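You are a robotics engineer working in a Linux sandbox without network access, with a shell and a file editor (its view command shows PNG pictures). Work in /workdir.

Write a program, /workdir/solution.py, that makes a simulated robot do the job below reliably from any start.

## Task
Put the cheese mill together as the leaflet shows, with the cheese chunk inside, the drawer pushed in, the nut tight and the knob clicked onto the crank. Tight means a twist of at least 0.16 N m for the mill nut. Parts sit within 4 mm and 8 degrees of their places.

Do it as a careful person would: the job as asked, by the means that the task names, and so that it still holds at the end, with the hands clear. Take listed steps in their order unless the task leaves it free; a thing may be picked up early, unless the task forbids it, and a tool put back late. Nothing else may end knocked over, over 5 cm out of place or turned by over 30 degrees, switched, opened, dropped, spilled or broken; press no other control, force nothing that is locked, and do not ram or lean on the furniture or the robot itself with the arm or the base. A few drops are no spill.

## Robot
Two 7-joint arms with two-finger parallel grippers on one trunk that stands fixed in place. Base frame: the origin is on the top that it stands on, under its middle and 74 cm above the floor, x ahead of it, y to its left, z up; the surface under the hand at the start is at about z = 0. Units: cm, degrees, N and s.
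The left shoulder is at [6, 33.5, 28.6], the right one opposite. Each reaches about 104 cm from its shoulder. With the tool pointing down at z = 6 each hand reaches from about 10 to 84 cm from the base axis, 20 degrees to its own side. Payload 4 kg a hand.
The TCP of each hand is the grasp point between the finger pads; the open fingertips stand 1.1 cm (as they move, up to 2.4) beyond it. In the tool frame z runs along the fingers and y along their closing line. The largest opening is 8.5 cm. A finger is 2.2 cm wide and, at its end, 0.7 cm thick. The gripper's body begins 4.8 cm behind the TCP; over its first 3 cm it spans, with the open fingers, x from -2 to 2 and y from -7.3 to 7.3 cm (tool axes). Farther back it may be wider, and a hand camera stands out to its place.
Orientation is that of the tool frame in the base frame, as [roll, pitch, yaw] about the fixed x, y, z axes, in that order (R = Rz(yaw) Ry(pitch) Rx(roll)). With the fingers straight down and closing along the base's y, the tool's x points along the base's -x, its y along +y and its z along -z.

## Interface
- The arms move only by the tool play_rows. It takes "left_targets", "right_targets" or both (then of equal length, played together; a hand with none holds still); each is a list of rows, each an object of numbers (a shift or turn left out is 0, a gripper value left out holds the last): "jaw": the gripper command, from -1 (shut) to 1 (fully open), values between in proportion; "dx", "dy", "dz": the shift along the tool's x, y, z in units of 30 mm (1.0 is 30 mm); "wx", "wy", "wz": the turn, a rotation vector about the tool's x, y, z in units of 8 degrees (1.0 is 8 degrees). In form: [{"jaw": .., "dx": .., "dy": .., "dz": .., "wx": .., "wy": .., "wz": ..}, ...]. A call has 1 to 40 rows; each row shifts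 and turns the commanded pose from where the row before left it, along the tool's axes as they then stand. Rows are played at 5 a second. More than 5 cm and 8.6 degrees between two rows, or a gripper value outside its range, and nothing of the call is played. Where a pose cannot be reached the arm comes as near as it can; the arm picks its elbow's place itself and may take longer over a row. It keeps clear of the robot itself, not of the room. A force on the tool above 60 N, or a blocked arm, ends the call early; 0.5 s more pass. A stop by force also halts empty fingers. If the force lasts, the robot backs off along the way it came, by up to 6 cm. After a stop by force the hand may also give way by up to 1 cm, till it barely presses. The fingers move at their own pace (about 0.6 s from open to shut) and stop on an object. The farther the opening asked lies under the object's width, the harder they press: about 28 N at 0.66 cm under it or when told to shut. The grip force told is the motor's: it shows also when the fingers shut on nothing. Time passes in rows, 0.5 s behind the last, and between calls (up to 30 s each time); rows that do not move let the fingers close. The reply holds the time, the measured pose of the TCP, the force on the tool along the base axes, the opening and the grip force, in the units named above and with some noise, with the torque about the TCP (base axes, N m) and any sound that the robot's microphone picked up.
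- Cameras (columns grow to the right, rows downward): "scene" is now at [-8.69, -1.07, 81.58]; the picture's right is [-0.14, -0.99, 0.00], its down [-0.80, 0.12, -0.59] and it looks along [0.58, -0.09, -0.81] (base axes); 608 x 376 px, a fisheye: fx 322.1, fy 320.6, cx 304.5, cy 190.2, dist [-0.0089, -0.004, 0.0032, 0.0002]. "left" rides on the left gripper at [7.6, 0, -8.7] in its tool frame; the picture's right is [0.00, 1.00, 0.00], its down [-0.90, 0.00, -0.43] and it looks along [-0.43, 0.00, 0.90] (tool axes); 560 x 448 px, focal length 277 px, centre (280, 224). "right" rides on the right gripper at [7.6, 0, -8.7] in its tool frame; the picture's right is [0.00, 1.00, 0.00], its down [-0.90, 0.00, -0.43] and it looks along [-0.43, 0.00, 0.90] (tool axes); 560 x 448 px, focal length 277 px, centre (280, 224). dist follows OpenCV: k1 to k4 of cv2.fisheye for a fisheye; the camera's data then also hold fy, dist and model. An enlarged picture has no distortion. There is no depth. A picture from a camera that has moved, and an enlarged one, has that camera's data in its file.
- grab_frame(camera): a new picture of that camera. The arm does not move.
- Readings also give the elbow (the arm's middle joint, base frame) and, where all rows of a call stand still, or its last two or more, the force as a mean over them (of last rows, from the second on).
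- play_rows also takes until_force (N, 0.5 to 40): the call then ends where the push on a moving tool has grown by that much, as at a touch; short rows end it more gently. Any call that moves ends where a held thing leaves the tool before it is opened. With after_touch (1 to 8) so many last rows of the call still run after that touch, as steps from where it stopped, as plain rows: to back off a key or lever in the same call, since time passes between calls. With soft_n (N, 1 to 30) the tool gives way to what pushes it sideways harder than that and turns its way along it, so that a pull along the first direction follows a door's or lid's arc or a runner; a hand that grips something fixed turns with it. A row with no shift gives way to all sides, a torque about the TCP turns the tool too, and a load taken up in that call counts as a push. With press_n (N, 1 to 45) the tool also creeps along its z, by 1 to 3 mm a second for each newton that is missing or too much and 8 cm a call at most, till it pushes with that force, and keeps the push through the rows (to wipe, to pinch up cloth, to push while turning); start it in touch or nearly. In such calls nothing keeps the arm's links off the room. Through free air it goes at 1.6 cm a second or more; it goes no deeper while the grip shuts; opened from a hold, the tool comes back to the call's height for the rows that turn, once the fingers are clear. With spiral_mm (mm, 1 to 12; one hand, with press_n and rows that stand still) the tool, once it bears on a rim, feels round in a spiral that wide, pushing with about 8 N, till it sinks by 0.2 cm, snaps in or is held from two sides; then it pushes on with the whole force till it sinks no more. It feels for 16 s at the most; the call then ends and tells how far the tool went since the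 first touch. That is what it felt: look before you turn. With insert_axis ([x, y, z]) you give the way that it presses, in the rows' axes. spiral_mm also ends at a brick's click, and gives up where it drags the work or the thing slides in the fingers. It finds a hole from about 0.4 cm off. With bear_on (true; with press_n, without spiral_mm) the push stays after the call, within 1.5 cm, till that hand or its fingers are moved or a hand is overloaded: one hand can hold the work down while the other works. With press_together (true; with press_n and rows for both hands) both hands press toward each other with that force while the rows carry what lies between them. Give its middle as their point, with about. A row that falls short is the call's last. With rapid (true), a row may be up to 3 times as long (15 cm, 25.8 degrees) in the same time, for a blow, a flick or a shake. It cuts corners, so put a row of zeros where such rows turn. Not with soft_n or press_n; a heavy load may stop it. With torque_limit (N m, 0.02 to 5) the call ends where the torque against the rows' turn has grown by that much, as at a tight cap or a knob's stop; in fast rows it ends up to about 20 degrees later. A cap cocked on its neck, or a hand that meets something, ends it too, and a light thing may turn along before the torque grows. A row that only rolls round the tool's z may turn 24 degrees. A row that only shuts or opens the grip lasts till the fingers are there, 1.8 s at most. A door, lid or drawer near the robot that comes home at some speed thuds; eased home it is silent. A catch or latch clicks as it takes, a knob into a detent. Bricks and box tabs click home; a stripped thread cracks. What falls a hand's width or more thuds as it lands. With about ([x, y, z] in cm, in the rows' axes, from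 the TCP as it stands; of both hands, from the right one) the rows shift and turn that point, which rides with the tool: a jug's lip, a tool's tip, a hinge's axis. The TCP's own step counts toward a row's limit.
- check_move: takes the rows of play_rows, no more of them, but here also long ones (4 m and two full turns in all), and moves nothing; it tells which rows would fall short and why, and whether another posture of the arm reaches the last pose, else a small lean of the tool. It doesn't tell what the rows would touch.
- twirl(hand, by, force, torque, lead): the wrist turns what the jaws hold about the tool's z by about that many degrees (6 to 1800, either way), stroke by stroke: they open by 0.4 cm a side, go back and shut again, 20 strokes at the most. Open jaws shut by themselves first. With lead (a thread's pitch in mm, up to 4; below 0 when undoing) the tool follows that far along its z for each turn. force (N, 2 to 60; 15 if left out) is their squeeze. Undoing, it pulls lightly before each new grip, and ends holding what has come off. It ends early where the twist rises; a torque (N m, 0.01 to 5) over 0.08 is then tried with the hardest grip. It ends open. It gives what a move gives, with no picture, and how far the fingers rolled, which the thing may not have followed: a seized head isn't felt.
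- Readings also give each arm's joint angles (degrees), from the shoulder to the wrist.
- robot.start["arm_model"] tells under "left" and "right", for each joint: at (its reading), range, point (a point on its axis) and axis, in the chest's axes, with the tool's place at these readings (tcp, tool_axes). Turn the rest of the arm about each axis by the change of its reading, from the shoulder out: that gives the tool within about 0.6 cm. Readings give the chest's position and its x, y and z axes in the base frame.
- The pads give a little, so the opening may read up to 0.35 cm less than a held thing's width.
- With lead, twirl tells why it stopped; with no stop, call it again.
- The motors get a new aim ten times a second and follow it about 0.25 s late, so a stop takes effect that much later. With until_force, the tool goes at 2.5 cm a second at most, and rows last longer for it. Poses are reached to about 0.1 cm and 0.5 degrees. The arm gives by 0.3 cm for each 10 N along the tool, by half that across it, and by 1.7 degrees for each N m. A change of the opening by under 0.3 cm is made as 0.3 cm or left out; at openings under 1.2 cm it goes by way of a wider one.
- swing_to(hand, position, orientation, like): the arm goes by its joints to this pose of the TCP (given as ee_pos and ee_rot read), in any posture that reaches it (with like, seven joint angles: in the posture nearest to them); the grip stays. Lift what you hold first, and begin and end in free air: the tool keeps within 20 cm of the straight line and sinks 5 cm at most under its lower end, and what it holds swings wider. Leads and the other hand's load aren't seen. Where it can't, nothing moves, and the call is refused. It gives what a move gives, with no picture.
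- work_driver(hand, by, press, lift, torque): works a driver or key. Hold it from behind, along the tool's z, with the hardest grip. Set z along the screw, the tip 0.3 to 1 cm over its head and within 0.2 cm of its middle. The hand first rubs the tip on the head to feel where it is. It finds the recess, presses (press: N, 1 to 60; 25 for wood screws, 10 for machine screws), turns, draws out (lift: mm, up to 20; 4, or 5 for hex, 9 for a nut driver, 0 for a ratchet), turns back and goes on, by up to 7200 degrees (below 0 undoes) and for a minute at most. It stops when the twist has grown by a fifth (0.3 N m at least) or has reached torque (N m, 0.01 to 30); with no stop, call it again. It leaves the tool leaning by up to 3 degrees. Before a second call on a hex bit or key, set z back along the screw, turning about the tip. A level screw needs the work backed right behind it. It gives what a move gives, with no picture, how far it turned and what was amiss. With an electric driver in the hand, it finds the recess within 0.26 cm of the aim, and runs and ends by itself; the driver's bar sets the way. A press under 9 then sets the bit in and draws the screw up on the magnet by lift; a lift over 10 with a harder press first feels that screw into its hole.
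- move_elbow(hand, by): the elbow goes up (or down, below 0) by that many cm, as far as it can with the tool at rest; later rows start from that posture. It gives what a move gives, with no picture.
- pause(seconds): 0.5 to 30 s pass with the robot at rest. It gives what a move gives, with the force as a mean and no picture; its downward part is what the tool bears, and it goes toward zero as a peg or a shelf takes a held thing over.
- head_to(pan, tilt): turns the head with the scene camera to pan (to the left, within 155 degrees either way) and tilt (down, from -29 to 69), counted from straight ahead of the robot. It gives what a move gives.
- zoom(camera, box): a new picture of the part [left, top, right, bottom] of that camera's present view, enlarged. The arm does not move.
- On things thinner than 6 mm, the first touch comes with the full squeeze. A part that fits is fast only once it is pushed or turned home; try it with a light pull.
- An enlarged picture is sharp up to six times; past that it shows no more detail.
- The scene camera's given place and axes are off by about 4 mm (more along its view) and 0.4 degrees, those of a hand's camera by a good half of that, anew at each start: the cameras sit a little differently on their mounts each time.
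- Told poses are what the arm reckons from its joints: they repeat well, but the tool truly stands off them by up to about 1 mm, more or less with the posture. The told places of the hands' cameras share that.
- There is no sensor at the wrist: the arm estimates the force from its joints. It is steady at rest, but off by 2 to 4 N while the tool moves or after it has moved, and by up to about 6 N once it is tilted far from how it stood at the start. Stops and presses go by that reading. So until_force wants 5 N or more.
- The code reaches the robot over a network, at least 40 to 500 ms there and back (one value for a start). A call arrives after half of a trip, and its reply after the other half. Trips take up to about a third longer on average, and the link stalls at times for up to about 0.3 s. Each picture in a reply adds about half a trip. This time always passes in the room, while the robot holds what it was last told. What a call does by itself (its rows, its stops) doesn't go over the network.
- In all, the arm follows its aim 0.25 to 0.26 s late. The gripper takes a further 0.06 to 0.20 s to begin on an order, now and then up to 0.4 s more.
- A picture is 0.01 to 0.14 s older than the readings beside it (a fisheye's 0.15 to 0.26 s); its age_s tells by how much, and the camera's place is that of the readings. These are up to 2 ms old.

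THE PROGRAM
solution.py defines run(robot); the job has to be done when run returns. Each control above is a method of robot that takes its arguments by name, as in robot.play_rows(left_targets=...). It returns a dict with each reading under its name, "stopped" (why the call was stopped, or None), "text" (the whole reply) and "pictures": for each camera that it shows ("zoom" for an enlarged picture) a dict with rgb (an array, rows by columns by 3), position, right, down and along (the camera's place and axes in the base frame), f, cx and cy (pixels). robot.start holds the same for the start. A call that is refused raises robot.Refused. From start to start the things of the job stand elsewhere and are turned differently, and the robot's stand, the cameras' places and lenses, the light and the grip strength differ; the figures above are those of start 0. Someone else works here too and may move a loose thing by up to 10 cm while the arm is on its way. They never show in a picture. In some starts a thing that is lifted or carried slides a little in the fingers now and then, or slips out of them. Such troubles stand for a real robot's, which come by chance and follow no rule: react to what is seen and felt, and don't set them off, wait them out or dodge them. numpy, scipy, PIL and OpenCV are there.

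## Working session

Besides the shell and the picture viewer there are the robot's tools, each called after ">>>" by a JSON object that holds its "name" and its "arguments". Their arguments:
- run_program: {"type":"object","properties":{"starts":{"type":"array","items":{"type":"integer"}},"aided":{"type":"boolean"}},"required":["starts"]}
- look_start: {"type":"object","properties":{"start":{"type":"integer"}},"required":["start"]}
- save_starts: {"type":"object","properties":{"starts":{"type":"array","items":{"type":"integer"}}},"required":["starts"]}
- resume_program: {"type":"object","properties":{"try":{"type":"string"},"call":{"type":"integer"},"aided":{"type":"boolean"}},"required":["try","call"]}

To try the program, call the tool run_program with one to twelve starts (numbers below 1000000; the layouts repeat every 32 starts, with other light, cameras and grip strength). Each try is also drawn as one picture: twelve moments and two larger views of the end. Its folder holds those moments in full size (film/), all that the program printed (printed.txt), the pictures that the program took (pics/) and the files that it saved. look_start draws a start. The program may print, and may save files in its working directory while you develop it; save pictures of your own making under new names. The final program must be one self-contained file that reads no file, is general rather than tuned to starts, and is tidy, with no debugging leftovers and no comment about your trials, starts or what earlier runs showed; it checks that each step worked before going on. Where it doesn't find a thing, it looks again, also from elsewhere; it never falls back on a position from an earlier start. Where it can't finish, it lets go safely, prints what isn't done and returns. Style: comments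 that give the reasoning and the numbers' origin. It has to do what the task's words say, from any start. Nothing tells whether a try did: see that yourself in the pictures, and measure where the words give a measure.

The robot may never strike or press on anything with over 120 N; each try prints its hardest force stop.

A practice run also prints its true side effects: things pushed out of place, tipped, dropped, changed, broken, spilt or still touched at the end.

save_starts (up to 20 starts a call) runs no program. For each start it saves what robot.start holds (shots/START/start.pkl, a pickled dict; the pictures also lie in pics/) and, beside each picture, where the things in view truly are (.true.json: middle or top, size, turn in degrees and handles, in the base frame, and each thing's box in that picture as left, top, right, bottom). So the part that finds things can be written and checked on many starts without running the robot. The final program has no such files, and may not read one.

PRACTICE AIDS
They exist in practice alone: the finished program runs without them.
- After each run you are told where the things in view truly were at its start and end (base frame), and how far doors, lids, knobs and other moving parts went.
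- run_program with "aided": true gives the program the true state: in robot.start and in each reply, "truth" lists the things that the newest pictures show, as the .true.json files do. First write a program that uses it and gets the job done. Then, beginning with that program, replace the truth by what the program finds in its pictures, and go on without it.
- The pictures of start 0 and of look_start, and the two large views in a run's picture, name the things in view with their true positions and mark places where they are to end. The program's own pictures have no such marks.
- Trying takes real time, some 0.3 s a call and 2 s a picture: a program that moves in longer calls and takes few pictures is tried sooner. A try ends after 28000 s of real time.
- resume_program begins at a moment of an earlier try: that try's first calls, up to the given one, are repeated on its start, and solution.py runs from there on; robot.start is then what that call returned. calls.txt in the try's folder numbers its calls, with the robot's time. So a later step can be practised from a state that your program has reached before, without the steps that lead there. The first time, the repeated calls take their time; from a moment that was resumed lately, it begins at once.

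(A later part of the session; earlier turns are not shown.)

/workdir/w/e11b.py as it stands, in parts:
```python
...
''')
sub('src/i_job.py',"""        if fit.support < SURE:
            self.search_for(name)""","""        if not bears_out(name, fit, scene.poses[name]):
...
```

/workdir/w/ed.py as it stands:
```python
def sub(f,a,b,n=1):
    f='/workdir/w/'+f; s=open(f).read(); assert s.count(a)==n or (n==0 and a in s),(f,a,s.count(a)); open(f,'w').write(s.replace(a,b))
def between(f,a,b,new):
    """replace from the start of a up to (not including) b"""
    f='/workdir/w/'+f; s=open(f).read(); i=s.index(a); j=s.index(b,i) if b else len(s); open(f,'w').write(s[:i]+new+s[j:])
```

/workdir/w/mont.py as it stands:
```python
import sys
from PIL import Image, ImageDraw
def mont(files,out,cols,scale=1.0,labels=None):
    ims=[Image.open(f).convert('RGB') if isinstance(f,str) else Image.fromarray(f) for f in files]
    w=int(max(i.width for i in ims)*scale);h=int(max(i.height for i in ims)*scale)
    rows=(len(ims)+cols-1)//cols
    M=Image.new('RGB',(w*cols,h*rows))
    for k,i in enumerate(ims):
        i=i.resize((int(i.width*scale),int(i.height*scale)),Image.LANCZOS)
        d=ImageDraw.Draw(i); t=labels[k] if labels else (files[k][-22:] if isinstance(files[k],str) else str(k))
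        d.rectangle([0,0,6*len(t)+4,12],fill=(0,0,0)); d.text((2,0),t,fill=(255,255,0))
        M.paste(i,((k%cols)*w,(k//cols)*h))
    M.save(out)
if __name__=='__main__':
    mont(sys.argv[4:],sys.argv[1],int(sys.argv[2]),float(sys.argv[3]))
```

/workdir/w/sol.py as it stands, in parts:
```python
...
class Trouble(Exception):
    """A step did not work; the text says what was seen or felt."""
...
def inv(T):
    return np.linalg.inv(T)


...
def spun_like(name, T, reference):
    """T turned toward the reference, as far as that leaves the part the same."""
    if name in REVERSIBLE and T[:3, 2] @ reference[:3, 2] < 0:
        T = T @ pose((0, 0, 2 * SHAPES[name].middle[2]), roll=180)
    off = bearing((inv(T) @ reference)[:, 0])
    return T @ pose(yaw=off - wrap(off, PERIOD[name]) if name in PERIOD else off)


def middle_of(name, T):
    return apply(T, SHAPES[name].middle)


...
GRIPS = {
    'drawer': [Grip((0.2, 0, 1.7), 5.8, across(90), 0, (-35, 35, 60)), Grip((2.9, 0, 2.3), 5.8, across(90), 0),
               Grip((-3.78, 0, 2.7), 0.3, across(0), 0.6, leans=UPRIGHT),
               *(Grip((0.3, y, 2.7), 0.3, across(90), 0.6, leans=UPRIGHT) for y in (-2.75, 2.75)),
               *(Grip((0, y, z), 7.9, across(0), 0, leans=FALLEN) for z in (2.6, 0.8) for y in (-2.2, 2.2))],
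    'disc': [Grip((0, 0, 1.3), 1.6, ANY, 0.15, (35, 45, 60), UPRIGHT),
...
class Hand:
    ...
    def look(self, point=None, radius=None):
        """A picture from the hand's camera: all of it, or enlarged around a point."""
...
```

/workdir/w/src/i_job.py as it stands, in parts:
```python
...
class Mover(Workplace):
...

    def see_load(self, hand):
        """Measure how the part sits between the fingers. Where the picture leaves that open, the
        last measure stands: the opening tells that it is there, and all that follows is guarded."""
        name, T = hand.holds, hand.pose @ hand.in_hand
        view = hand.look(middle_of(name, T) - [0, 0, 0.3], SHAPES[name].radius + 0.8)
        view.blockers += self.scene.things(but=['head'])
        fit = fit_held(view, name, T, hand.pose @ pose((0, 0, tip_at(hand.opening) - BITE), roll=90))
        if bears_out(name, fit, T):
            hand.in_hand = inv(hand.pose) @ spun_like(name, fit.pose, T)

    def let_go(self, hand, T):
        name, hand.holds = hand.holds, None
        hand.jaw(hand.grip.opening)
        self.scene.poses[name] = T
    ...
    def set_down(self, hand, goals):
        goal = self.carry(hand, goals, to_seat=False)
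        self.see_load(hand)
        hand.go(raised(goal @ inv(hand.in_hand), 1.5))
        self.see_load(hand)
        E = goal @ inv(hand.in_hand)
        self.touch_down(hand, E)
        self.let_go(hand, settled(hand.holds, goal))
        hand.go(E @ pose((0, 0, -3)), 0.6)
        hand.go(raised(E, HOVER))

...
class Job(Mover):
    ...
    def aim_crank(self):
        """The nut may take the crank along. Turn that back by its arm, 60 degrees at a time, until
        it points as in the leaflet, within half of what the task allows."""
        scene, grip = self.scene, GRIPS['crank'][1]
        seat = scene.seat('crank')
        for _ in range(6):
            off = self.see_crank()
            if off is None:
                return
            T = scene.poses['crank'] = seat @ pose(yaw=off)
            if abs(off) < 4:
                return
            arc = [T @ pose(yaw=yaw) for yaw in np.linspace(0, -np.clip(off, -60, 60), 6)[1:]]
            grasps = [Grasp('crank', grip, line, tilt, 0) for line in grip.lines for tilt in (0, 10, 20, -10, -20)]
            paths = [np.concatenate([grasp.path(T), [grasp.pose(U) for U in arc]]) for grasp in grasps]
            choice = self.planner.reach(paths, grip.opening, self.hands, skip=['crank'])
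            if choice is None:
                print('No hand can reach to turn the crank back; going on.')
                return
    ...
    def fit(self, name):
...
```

```bash
cd /workdir; python3 w/mont.py /tmp/m.png 3 0.8 runs/045_start143/fit129_*.jpg runs/045_start143/fit130_*.jpg runs/045_start143/fit131_*.jpg; grep -hE 'see_load' runs/03[2-9]*/log.txt runs/04*/log.txt | awk '{print $5, $3}' | sort -n | head -30 | tr '\n' ';'; echo; grep -hE 'see_load' runs/03[2-9]*/log.txt runs/04*/log.txt | wc -l
```

```text
0.16 knob;0.39 drawer;0.42 drawer;0.44 drawer;0.45 drawer;0.45 drawer;0.46 drawer;0.47 drawer;0.48 drawer;0.49 drawer;0.49 drawer;0.50 drawer;0.51 drawer;0.51 drawer;0.52 drawer;0.52 drawer;0.52 drawer;0.52 drawer;0.53 drawer;0.53 drawer;0.53 drawer;0.53 drawer;0.54 drawer;0.54 drawer;0.54 drawer;0.54 drawer;0.55 drawer;0.55 drawer;0.55 drawer;0.55 drawer;
720
```

View /tmp/m.png

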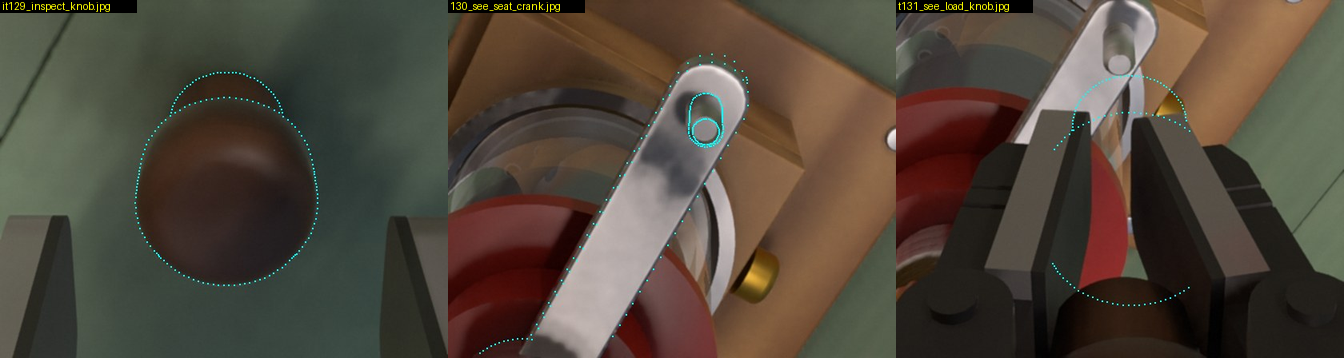

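```bash
cd /workdir/w; grep -h 'see_seat crank' ../runs/045_start82/log.txt ../runs/041_start77/log.txt ../runs/040_start7[23]/log.txt | cut -c1-140; python3 - <<'E'
from ed import *
between('src/i_job.py','''    def see_load(self, hand):''','''        name, T = hand.holds, hand.pose @ hand.in_hand
        view = hand.look(middle_of(name, T) - [0, 0, 0.3]''','''    def see_load(self, hand):
        """Measure how the part sits between the pads; False if it is not there. Where the picture leaves
        that open, the opening tells, which may read 0.35 under its width, and the last measure stands."""
''')
sub('src/i_job.py','''            hand.in_hand = inv(hand.pose) @ spun_like(name, fit.pose, T)

''','''            hand.in_hand = inv(hand.pose) @ spun_like(name, fit.pose, T)
            return True
        return hand.opening > hand.grip.width - 0.35

''')
sub('src/i_job.py','''            self.see_load(hand)
            E = seat @ inv(hand.in_hand)
''','''            if not self.see_load(hand):
                raise Trouble(f'the {name} has slid out from between the pads')
            E = seat @ inv(hand.in_hand)
''')
sub('src/i_job.py','''        it points as in the leaflet, within half of what the task allows."""
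        scene, grip = self.scene, GRIPS['crank'][1]''','''        it points as in the leaflet. 2 degrees are 2.5 mm at the knob, where the task allows 4."""
        scene, grip = self.scene, GRIPS['crank'][2]''')
sub('src/i_job.py','''            if abs(off) < 4:''','''            if abs(off) < 2:''')
E
sh build.sh; grep -n -E '^== knob' ../runs/045_start82/log.txt ../runs/041_start77/log.txt; grep -h -E 'jaw-1.00' ../runs/04*/log.txt | grep -oE 'o[0-9.]+ *$' | sort | uniq -c | sort -k2 | tr '\n' ' '
```

```text
   fit122 see_seat crank sup 0.86 seen 0.47 [60.00 -3.01 14.96] [-0.2 0.0 -177.9] moved [-0.02 -0.02 0.00] 0.8deg
   fit108 see_seat crank sup 0.86 seen 0.50 [32.98 -10.17 14.95] [0.0 0.0 -91.2] moved [-0.05 -0.14 -0.00] 0.0deg
   fit101 see_seat crank sup 0.92 seen 0.47 [59.93 -3.04 14.95] [-0.2 -0.1 178.4] moved [-0.05 -0.06 -0.00] 0.2deg
   fit91 see_seat crank sup 0.92 seen 0.47 [60.02 -2.93 14.94] [-0.1 -0.0 179.4] moved [-0.04 0.15 -0.01] 0.5deg
../runs/045_start82/log.txt:482:== knob at call 383 cpu 94 mem 293 257
../runs/041_start77/log.txt:461:== knob at call 374 cpu 121 mem 315 183
     35 o0.0        1 o0.4        1 o0.41        1 o0.42        1 o1.0        1 o1.39        2 o1.47        9 o1.48        1 o1.49        1 o1.5        7 o1.51        2 o1.52        1 o1.54        1 o1.55        3 o1.57        1 o1.58        2 o1.59        7 o1.6        1 o1.79        1 o1.8        2 o2.44        3 o2.47       35 o2.48        4 o2.49        5 o2.5        1 o2.66        1 o2.67        2 o2.68        1 o2.69        1 o2.71        8 o2.72        2 o2.73        1 o2.74        3 o2.75        1 o2.77        1 o2.81        2 o2.83       11 o2.84        2 o2.85        1 o2.86        1 o3.12        1 o3.16        3 o4.06        3 o4.07        3 o4.08        4 o4.09        2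 o4.1        2 o4.11        4 o4.12        1 o4.13        5 o4.67        1 o4.68        1 o4.69        3 o4.72        2 o4.74        2 o4.76        1 o4.77        3 o4.79        1 o4.8        1 o4.81        3 o5.79       17 o5.8        3 o5.81        3 o7.27        3 o7.28        1 o7.3        3 o7.31        1 o7.32        1 o7.33        1 o7.34        3 o7.36        1 o7.37        2 o7.4  
```

```bash
cd /workdir; cat solution.py; ls runs | tail -30
```

```text
import sys
sys.path.insert(0,'/workdir/w')
import devrun
def run(robot):
    devrun.fail_survey(1+int(abs(robot.start["left_ee_pos"][0])*100)%2)
    devrun.main(robot)
038_start40
038_start42
038_start44
038_start47
038_start51
039_start64
039_start65
039_start66
039_start68
039_start73
039_start75
040_start67
040_start69
040_start70
040_start71
040_start72
040_start73
041_start74
041_start76
041_start77
041_start78
041_start79
041_start80
042_start79
045_start101
045_start143
045_start79
045_start81
045_start82
045_start83
```

```bash
cd /workdir; cat w/devrun.py; cat w/sm.sh; cat w/build.sh; ps aux | head -20
```

```text
"""dev wrapper: logs calls and fits, saves the job's state at each step for resume_program"""
import sys,os,pickle,time,traceback,glob,re
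os.environ.setdefault('OMP_NUM_THREADS','1')
sys.path.insert(0,'/workdir/w')
import numpy as np, cv2
import sol as S
from dev import truth,draw
from PIL import Image
cv2.setNumThreads(1)
LOG=None; N=[0]; TRUTH={}
def log(*a):
    print(*a,file=LOG,flush=True)
def f2(v,k=2): return '['+' '.join(f'{x:.{k}f}' for x in v)+']'
def ps(T): return f2(T[:3,3])+' '+f2(S.Rotation.from_matrix(T[:3,:3]).as_euler('xyz',degrees=True),1)
class Proxy:
    def __init__(s,r): s._r=r; s.start=r.start; s.Refused=r.Refused
    def __getattr__(s,n):
        if n.startswith('_'): raise AttributeError(n)
        def f(**k):
            N[0]+=1
            try: r=getattr(s._r,n)(**k)
            except s.Refused as e: log(f'#{N[0]} {n} REFUSED {e}'); raise
            if r.get('truth'): TRUTH.update(truth(r['truth']))
            h=k.get('hand') or ('left' if 'left_targets' in k else 'right' if 'right_targets' in k else None)
            if h and h+'_ee_pos' in r:
                rows=k.get(h+'_targets'); o={a:b for a,b in k.items() if a not in('hand','position','orientation','like','left_targets','right_targets')}
                w=(f"jaw{rows[0]['jaw']:.2f}" if 'jaw' in rows[0] else f'{len(rows)}r') if rows else n
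                extra=[l for l in r['text'].split('\n') if l and not re.match(r'(t:|left_|right_|chest|head pan|truth|left joints|right joints)',l)]
                log(f"#{N[0]} t{r['t']:.0f} {h[0]} {w} {o or ''} {f2(r[h+'_ee_pos'])} {f2(r[h+'_ee_rot'],1)} F{f2(r[h+'_contact_force'],0)} o{r[h+'_opening']}"+(' q'+f2(r[h+'_joint angles'],0) if n=='swing_to' else ''),' | '.join(extra)[:400])
            return r
        return f
depth=[0]; K=[0]
def name_of(shape):
    for n,s in list(S.SHAPES.items())+[(k,v) for k,v in vars(S).items() if isinstance(v,S.Shape)]:
        if s is shape: return n
    return '?'
_n=name_of
def name_of(s): return _n(s).lower()
def wrap_fit(fn,oi):
    def g(views,shape,T,*a,**k):
        depth[0]+=1
        try: r=fn(views,shape,T,*a,**k)
        finally: depth[0]-=1
        caller=sys._getframe(1).f_code.co_name
        if caller=='fit_lying': caller=CALLER[0]
        if caller=='<listcomp>' and sys._getframe(2).f_code.co_name=='see_at_mill' or caller=='see_at_mill': caller='check'
        if LOG and depth[0]==0 and caller not in('fit_fallen','find','<listcomp>','<genexpr>','fit_held'):
            n=name_of(shape); d=(r.pose-T)[:3,3]; K[0]+=1
            e=''
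            pass
            if n in TRUTH and caller in('inspect','watch','check','see_load','measure_leaflet'): e=' err'+f2(S.apply(r.pose,shape.middle)-S.apply(TRUTH[n],shape.middle))
            log(f'   fit{K[0]} {caller} {n} sup {r.support:.2f} seen {r.seen:.2f} {ps(r.pose)} moved {f2(d)} {S.gap_between(T,r.pose)[1]:.1f}deg'+e)
            if caller!='watch' or r.support<S.SURE:
                others=k.get('others',a[oi] if len(a)>oi else ())
                Image.fromarray(draw(views[0],[(shape,r.pose)],1,others)).save(f'fit{K[0]:03d}_{caller}_{n}.jpg',quality=88)
                v=views[0]; sl=v._slopes; v._slopes={}
                pickle.dump((v.rgb,v.eye,v.axes,v.f,v.centre,n,T,r.pose,JOB[0] and {h.side:(h.pose,h.opening,h.holds,h.in_hand) for h in JOB[0].hands},JOB[0] and JOB[0].scene.poses),open(f'fit{K[0]:03d}.pkl','wb')); v._slopes=sl
        return r
    return g
S.refine=wrap_fit(S.refine,2); S.locate=wrap_fit(S.locate,2)
_fl=S.fit_lying
_wl=wrap_fit(lambda views,shape,T,reach,others,roughly=False:_fl(views[0],name_of(shape),T,reach,others,roughly),1)
def fit_lying(view,name,T,reach,others,roughly=False):
    CALLER[0]=sys._getframe(2).f_code.co_name
    return _wl([view],S.SHAPES[name],T,reach,others,roughly)
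S.fit_lying=fit_lying; CALLER=[None]
_fh=S.fit_held
def _fh2(views,shape,T,pads): return _fh(views[0],name_of(shape),T,pads)
_w=wrap_fit(_fh2,9)
def see_load(view,name,T,pads): return _w([view],S.SHAPES[name],T,pads)
S.fit_held=see_load
_ff=S.fit_fallen; I=[0]
def fit_fallen(views,name,near,table,others):
    r=_ff(views,name,near,table,others)
    if LOG:
        I[0]+=1
        log(f'   ident{I[0]} {name}',r and f'sup {r.support:.2f} lean {S.lean(r.pose):.0f} low {S.lowest(name,r.pose):.2f} {f2(S.middle_of(name,r.pose))}','true',name in TRUTH and f2(S.middle_of(name,TRUTH[name])))
        for v in views: v._slopes={}
        pickle.dump((views,name,near,table,others,TRUTH.get(name)),open(f'ident{I[0]:02d}.pkl','wb'))
        Image.fromarray(np.hstack([draw(v,[(S.SHAPES[name],r.pose)] if r else []) for v in views])).save(f'ident{I[0]:02d}.jpg')
    return r
S.fit_fallen=fit_fallen
JOB=[None]; S.log=log
def save(job,tag):
    st=dict(poses=job.scene.poses,seated=job.scene.seated,handled=job.scene.handled,margins=job.scene.margins,table=(job.scene.table.pose,job.scene.table.half),start={k:v for k,v in job.robot.start.items() if k!='pictures'},
            hands=[{k:v for k,v in vars(h).items() if k not in('robot','arm')} for h in job.hands],n=N[0],extra={k:v for k,v in vars(job).items() if k not in('robot','scene','hands','planner')})
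    pickle.dump(st,open(f'state_{tag}.pkl','wb')); log(f'== {tag} at call {N[0]} cpu {time.process_time():.0f} mem {mem()}')
def restore(robot,path):
    st=pickle.load(open(path,'rb')); robot.start=st['start']; job=S.Job(robot); sc=job.scene
    sc.handled=st.get('handled',set()); sc.margins['leaflet']=1
    sc.poses,sc.seated=st['poses'],set(st['seated']); sc.table=S.Table.__new__(S.Table); sc.table.pose,sc.table.half=st['table']
    sc.shapes['wall']=sc.table.wall_behind(sc.poses['leaflet'])[0]; vars(job).update(st['extra'])
    for h,d in zip(job.hands,st['hands']): vars(h).update(d)
    N[0]=st['n']; return job
def trace(cls,*names):
    for n in names:
        def mk(fn,n):
            def g(self,*a,**k):
                if n=='fit': save(self,a[0])
                log('>',n,*[x if isinstance(x,str) else (f'{x.grasp.name} {x.hand.side} w{x.grasp.grip.width} tilt {x.grasp.tilt} slant {x.grasp.slant} seat {not x.stands}' if isinstance(x,S.Plan) else getattr(x,'side','')) for x in a])
                JOB[0]=self
                try: r=fn(self,*a,**k)
                except S.Trouble as e: log('!! Trouble in',n,':',e); raise
                if n=='calibrate': log('   mount',f2(S.twist_between(S.CAMERA,a[0].mount@S.CAMERA)*[1,1,1,57.3,57.3,57.3]),'mill',ps(self.scene.poses['mill']))
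                if r is False: log('< False')
                return r
            return g
        if hasattr(cls,n): setattr(cls,n,mk(getattr(cls,n),n))
trace(S.Job,'measure_leaflet','identify','confirm','see_at_mill','fit','take','insert','set_down','push_drawer','calibrate','search_for','screw','back_off','make_room','press_knob','drag','aim_crank','see_crank')
def throw(self,hand,rng):
    """dev only: throw the held part, to practise the recovery"""
    n=hand.holds
    hand.go(S.raised(hand.pose,rng.uniform(-8,3)))
    to=S.bearing((self.scene.poses['mill']-hand.pose)[:3,3])
    for _ in range(20):
        d=S.pose(yaw=to+rng.normal()*90)[:3,0]; sp=rng.uniform(.5,3)
        if self.scene.clearance(S.placed(hand.balls(),np.array([S.moved(hand.pose,k*sp*d) for k in (1,2,3,4)]))).min()>2: break
    else: sp=0
    v=(d*sp)@hand.pose[:3,:3]/3; w=rng.uniform(-.45,.45,3)*(sp>0)
    rows=[dict(dx=v[0],dy=v[1],dz=v[2],wx=w[0],wy=w[1],wz=w[2]) for _ in range(4)]
    rows=[{k:float(x) for k,x in r.items()} for r in rows]; rows[1]['jaw']=float(np.clip(2*(hand.opening+1)/8.5-1,-1,1))
    hand.holds=None; hand.play(rows); hand.aim=hand.pose; hand.jaw(0)
def force_drops(names,seed):
    pending=list(names); rng=np.random.default_rng(seed); carry=S.Mover.carry
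    def g(self,hand,goals,to_seat):
        n=hand.holds
        if n in pending:
            pending.remove(n); throw(self,hand,rng)
            raise S.Lost(f'DROP {n}')
        return carry(self,hand,goals,to_seat)
    S.Mover.carry=g
class Done(Exception): pass
def practise(robot,names,rounds=3,seed=0,resume=None):
    """throw each part some times; a recovery counts when the part is again held by its seat grip"""
    robot=begin(robot); rng=np.random.default_rng(seed+int(abs(robot.start["left_ee_pos"][0])*100))
    def insert(self,hand): raise Done(hand)
    S.Job.insert=insert
    if resume:
        now=robot.start; job=restore(robot,resume)
        for h in job.hands: h.read(now)
    else: job=S.Job(robot); job.survey()
    JOB[0]=job; k=0
    for name in names:
        hand=None
        for r in range(rounds+1):
            try:
                if hand:
                    throw(job,hand,rng); k+=1; job.last=hand.pose@hand.in_hand; save(job,f'{k}{name}')
                if hand or (resume and name not in job.scene.poses):
                    if hand: job.back_off(hand)
                    job.search_for(name,job.last)
                    if name in job.scene.poses: T=job.scene.poses[name]; log(f'@@ lies lean {S.lean(T):.0f} at {f2(S.middle_of(name,T),1)}'+(f' err {np.linalg.norm(S.middle_of(name,T)-S.middle_of(name,TRUTH[name])):.1f}' if name in TRUTH else ''))
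                job.move(name)
            except Done as d: hand=d.args[0]; log('@@ ok')
            except Exception as e:
                log(traceback.format_exc()); log('@@ FAILED',repr(e)[:100]); job.withdraw(); hand=None; break
        if hand:
            try: job.back_off(hand); job.back_off(hand)
            except S.Trouble as e: log('@@ end trouble',e)
    job.withdraw()
def begin(robot):
    global LOG
    LOG=open('log.txt','w'); return Proxy(robot)
def main(robot,upto=None,resume=None,drops=()):
    robot=begin(robot)
    if drops: force_drops(drops,int(abs(robot.start["left_ee_pos"][0])*100))
    try:
        if resume:
            job=restore(robot,resume); first=S.ORDER.index(resume.split('state_')[1][:-4])
        else:
            job=S.Job(robot); job.survey(); first=0
        for name in S.ORDER[first:S.ORDER.index(upto)+1 if upto else None]: job.fit(name)
        save(job,'end')
        if not upto: job.withdraw()
    except Exception as e:
        log(traceback.format_exc()); print('EXC',repr(e)[:200]); job.withdraw()
def dragtest(robot,names):
    robot=begin(robot); job=S.Job(robot); job.survey(); JOB[0]=job
    for n in names:
        try:
            job.search_for(n); a=S.middle_of(n,job.scene.poses[n]); w=job.plan_drag(n)
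            if not w: log('@@ no drag',n); continue
            job.drag(n,*w); job.search_for(n)
            log('@@ drag',n,'tilt',round(180-S.lean(w[1][0])),'asked',f2((w[1][-1]-w[1][5])[:3,3],1),'went',f2(S.middle_of(n,job.scene.poses[n])-a,1),'lean',round(S.lean(job.scene.poses[n])))
        except Exception as e: log(traceback.format_exc()); log('@@ FAILED',repr(e)[:100])
    job.withdraw()
def redo(names):
    """dev only: pretend once that these parts are not home, to try taking them out of the mill again"""
    pending=list(names); confirm=S.Job.confirm
    def g(self,hand,name):
        r=confirm(self,hand,name)
        if r and name in pending:
            pending.remove(name); self.scene.seated.discard(name); log('@@ redo',name); return False
        return r
    S.Job.confirm=g
def aimtest(robot,resume,offs):
    """dev only: turn the crank away from its place, then let the program turn it back"""
    robot=begin(robot); job=restore(robot,resume); JOB[0]=job; seat=S.SEATS['crank']
    def tr(): log('@@ truth',{n:(f2(S.middle_of(n,TRUTH[n])),round(S.bearing(TRUTH[n][:,0]))) for n in('cheese','crank','nut','plate','disc','lid') if n in TRUTH})
    sc=S.Workplace.see_crank
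    def g(self):
        r=sc(self); log('@@ off',r); tr(); return r
    S.Job.see_crank=g
    try:
        for o in offs:
            S.SEATS['crank']=seat@S.pose(yaw=o); job.aim_crank(); S.SEATS['crank']=seat; job.aim_crank()
        job.fit('knob')
    except Exception as e: log(traceback.format_exc()); print('EXC',repr(e)[:200])
    job.withdraw()
def fail_survey(k):
    """dev only: the first k surveys end in a trouble, to try the second look"""
    left=[k]; ml=S.Job.measure_leaflet
    def g(self):
        t=self.scene.table; log('@@ table',ps(t.pose),f2(t.half),'wall',ps(self.scene.poses['wall']),'missing',self.missing())
        if left[0]: left[0]-=1; raise S.Trouble('forced')
        return ml(self)
    S.Job.measure_leaflet=g
# summary of runs: sm.sh 024
for d in /workdir/runs/$1_start*; do echo "== $(basename $d) $(grep -E '^==' $d/log.txt | tail -1)"; grep -E '^(!!|< False|== |> search_for|> make_room|> back_off|pressed [34]|sol\.|[A-Za-z]*Error)|REFUSED|heard: (thud|crack|pop)|stopped: (a|the arm|force|blocked)' $d/log.txt | sed -E 's/^== ([a-z]+) .*/[\1]/; s/^#([0-9]+) .*(heard: [a-z]+|REFUSED|stopped: .{20}).*/#\1 \2/; s/Trouble in //' | cut -c1-90 | uniq | tr '\n' ';' | sed 's/\];/]/g'; echo; done
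cd /workdir/w; cat src/*.py > sol.py
USER       PID %CPU %MEM    VSZ   RSS TTY      STAT START   TIME COMMAND
root         1  0.3  0.3  67292 14636 ?        S<Ll Jan01   3:48 /process_api --firecracker-init --addr 0.0.0.0:2024 --max-ws-buffer-size 32768 --block-local-connections --log-vsock-port 5002 --control-vsock-port 5001 --listen-vsock-port 2024 --tcp-readiness-only --auth-required
root         2  0.0  0.0      0     0 ?        S    Jan01   0:00 [kthreadd]
root         3  0.0  0.0      0     0 ?        S    Jan01   0:00 [pool_workqueue_release]
root         4  0.0  0.0      0     0 ?        I<   Jan01   0:00 [kworker/R-rcu_gp]
root         5  0.0  0.0      0     0 ?        I<   Jan01   0:00 [kworker/R-sync_wq]
root         6  0.0  0.0      0     0 ?        I<   Jan01   0:00 [kworker/R-kvfree_rcu_reclaim]
root         7  0.0  0.0      0     0 ?        I<   Jan01   0:00 [kworker/R-slub_flushwq]
root         8  0.0  0.0      0     0 ?        I<   Jan01   0:00 [kworker/R-netns]
root        10  0.0  0.0      0     0 ?        I<   Jan01   0:00 [kworker/0:0H-kblockd]
root        13  0.0  0.0      0     0 ?        I<   Jan01   0:00 [kworker/R-mm_percpu_wq]
root        14  0.0  0.0      0     0 ?        S    Jan01   0:00 [ksoftirqd/0]
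root        15  0.0  0.0      0     0 ?        I    Jan01   0:05 [rcu_preempt]
root        16  0.0  0.0      0     0 ?        S    Jan01   0:00 [rcu_exp_par_gp_kthread_worker/0]
root        17  0.0  0.0      0     0 ?        S    Jan01   0:00 [rcu_exp_gp_kthread_worker]
root        18  0.0  0.0      0     0 ?        S    Jan01   0:00 [migration/0]
root        19  0.0  0.0      0     0 ?        I<   Jan01   0:00 [kworker/R-vmap_drain]
root        20  0.0  0.0      0     0 ?        I<   Jan01   0:00 [kworker/R-vmap_drain_helpers]
root        21  0.0  0.0      0     0 ?        S    Jan01   0:00 [cpuhp/0]
root        22  0.0  0.0      0     0 ?        S    Jan01   0:00 [cpuhp/1]
```

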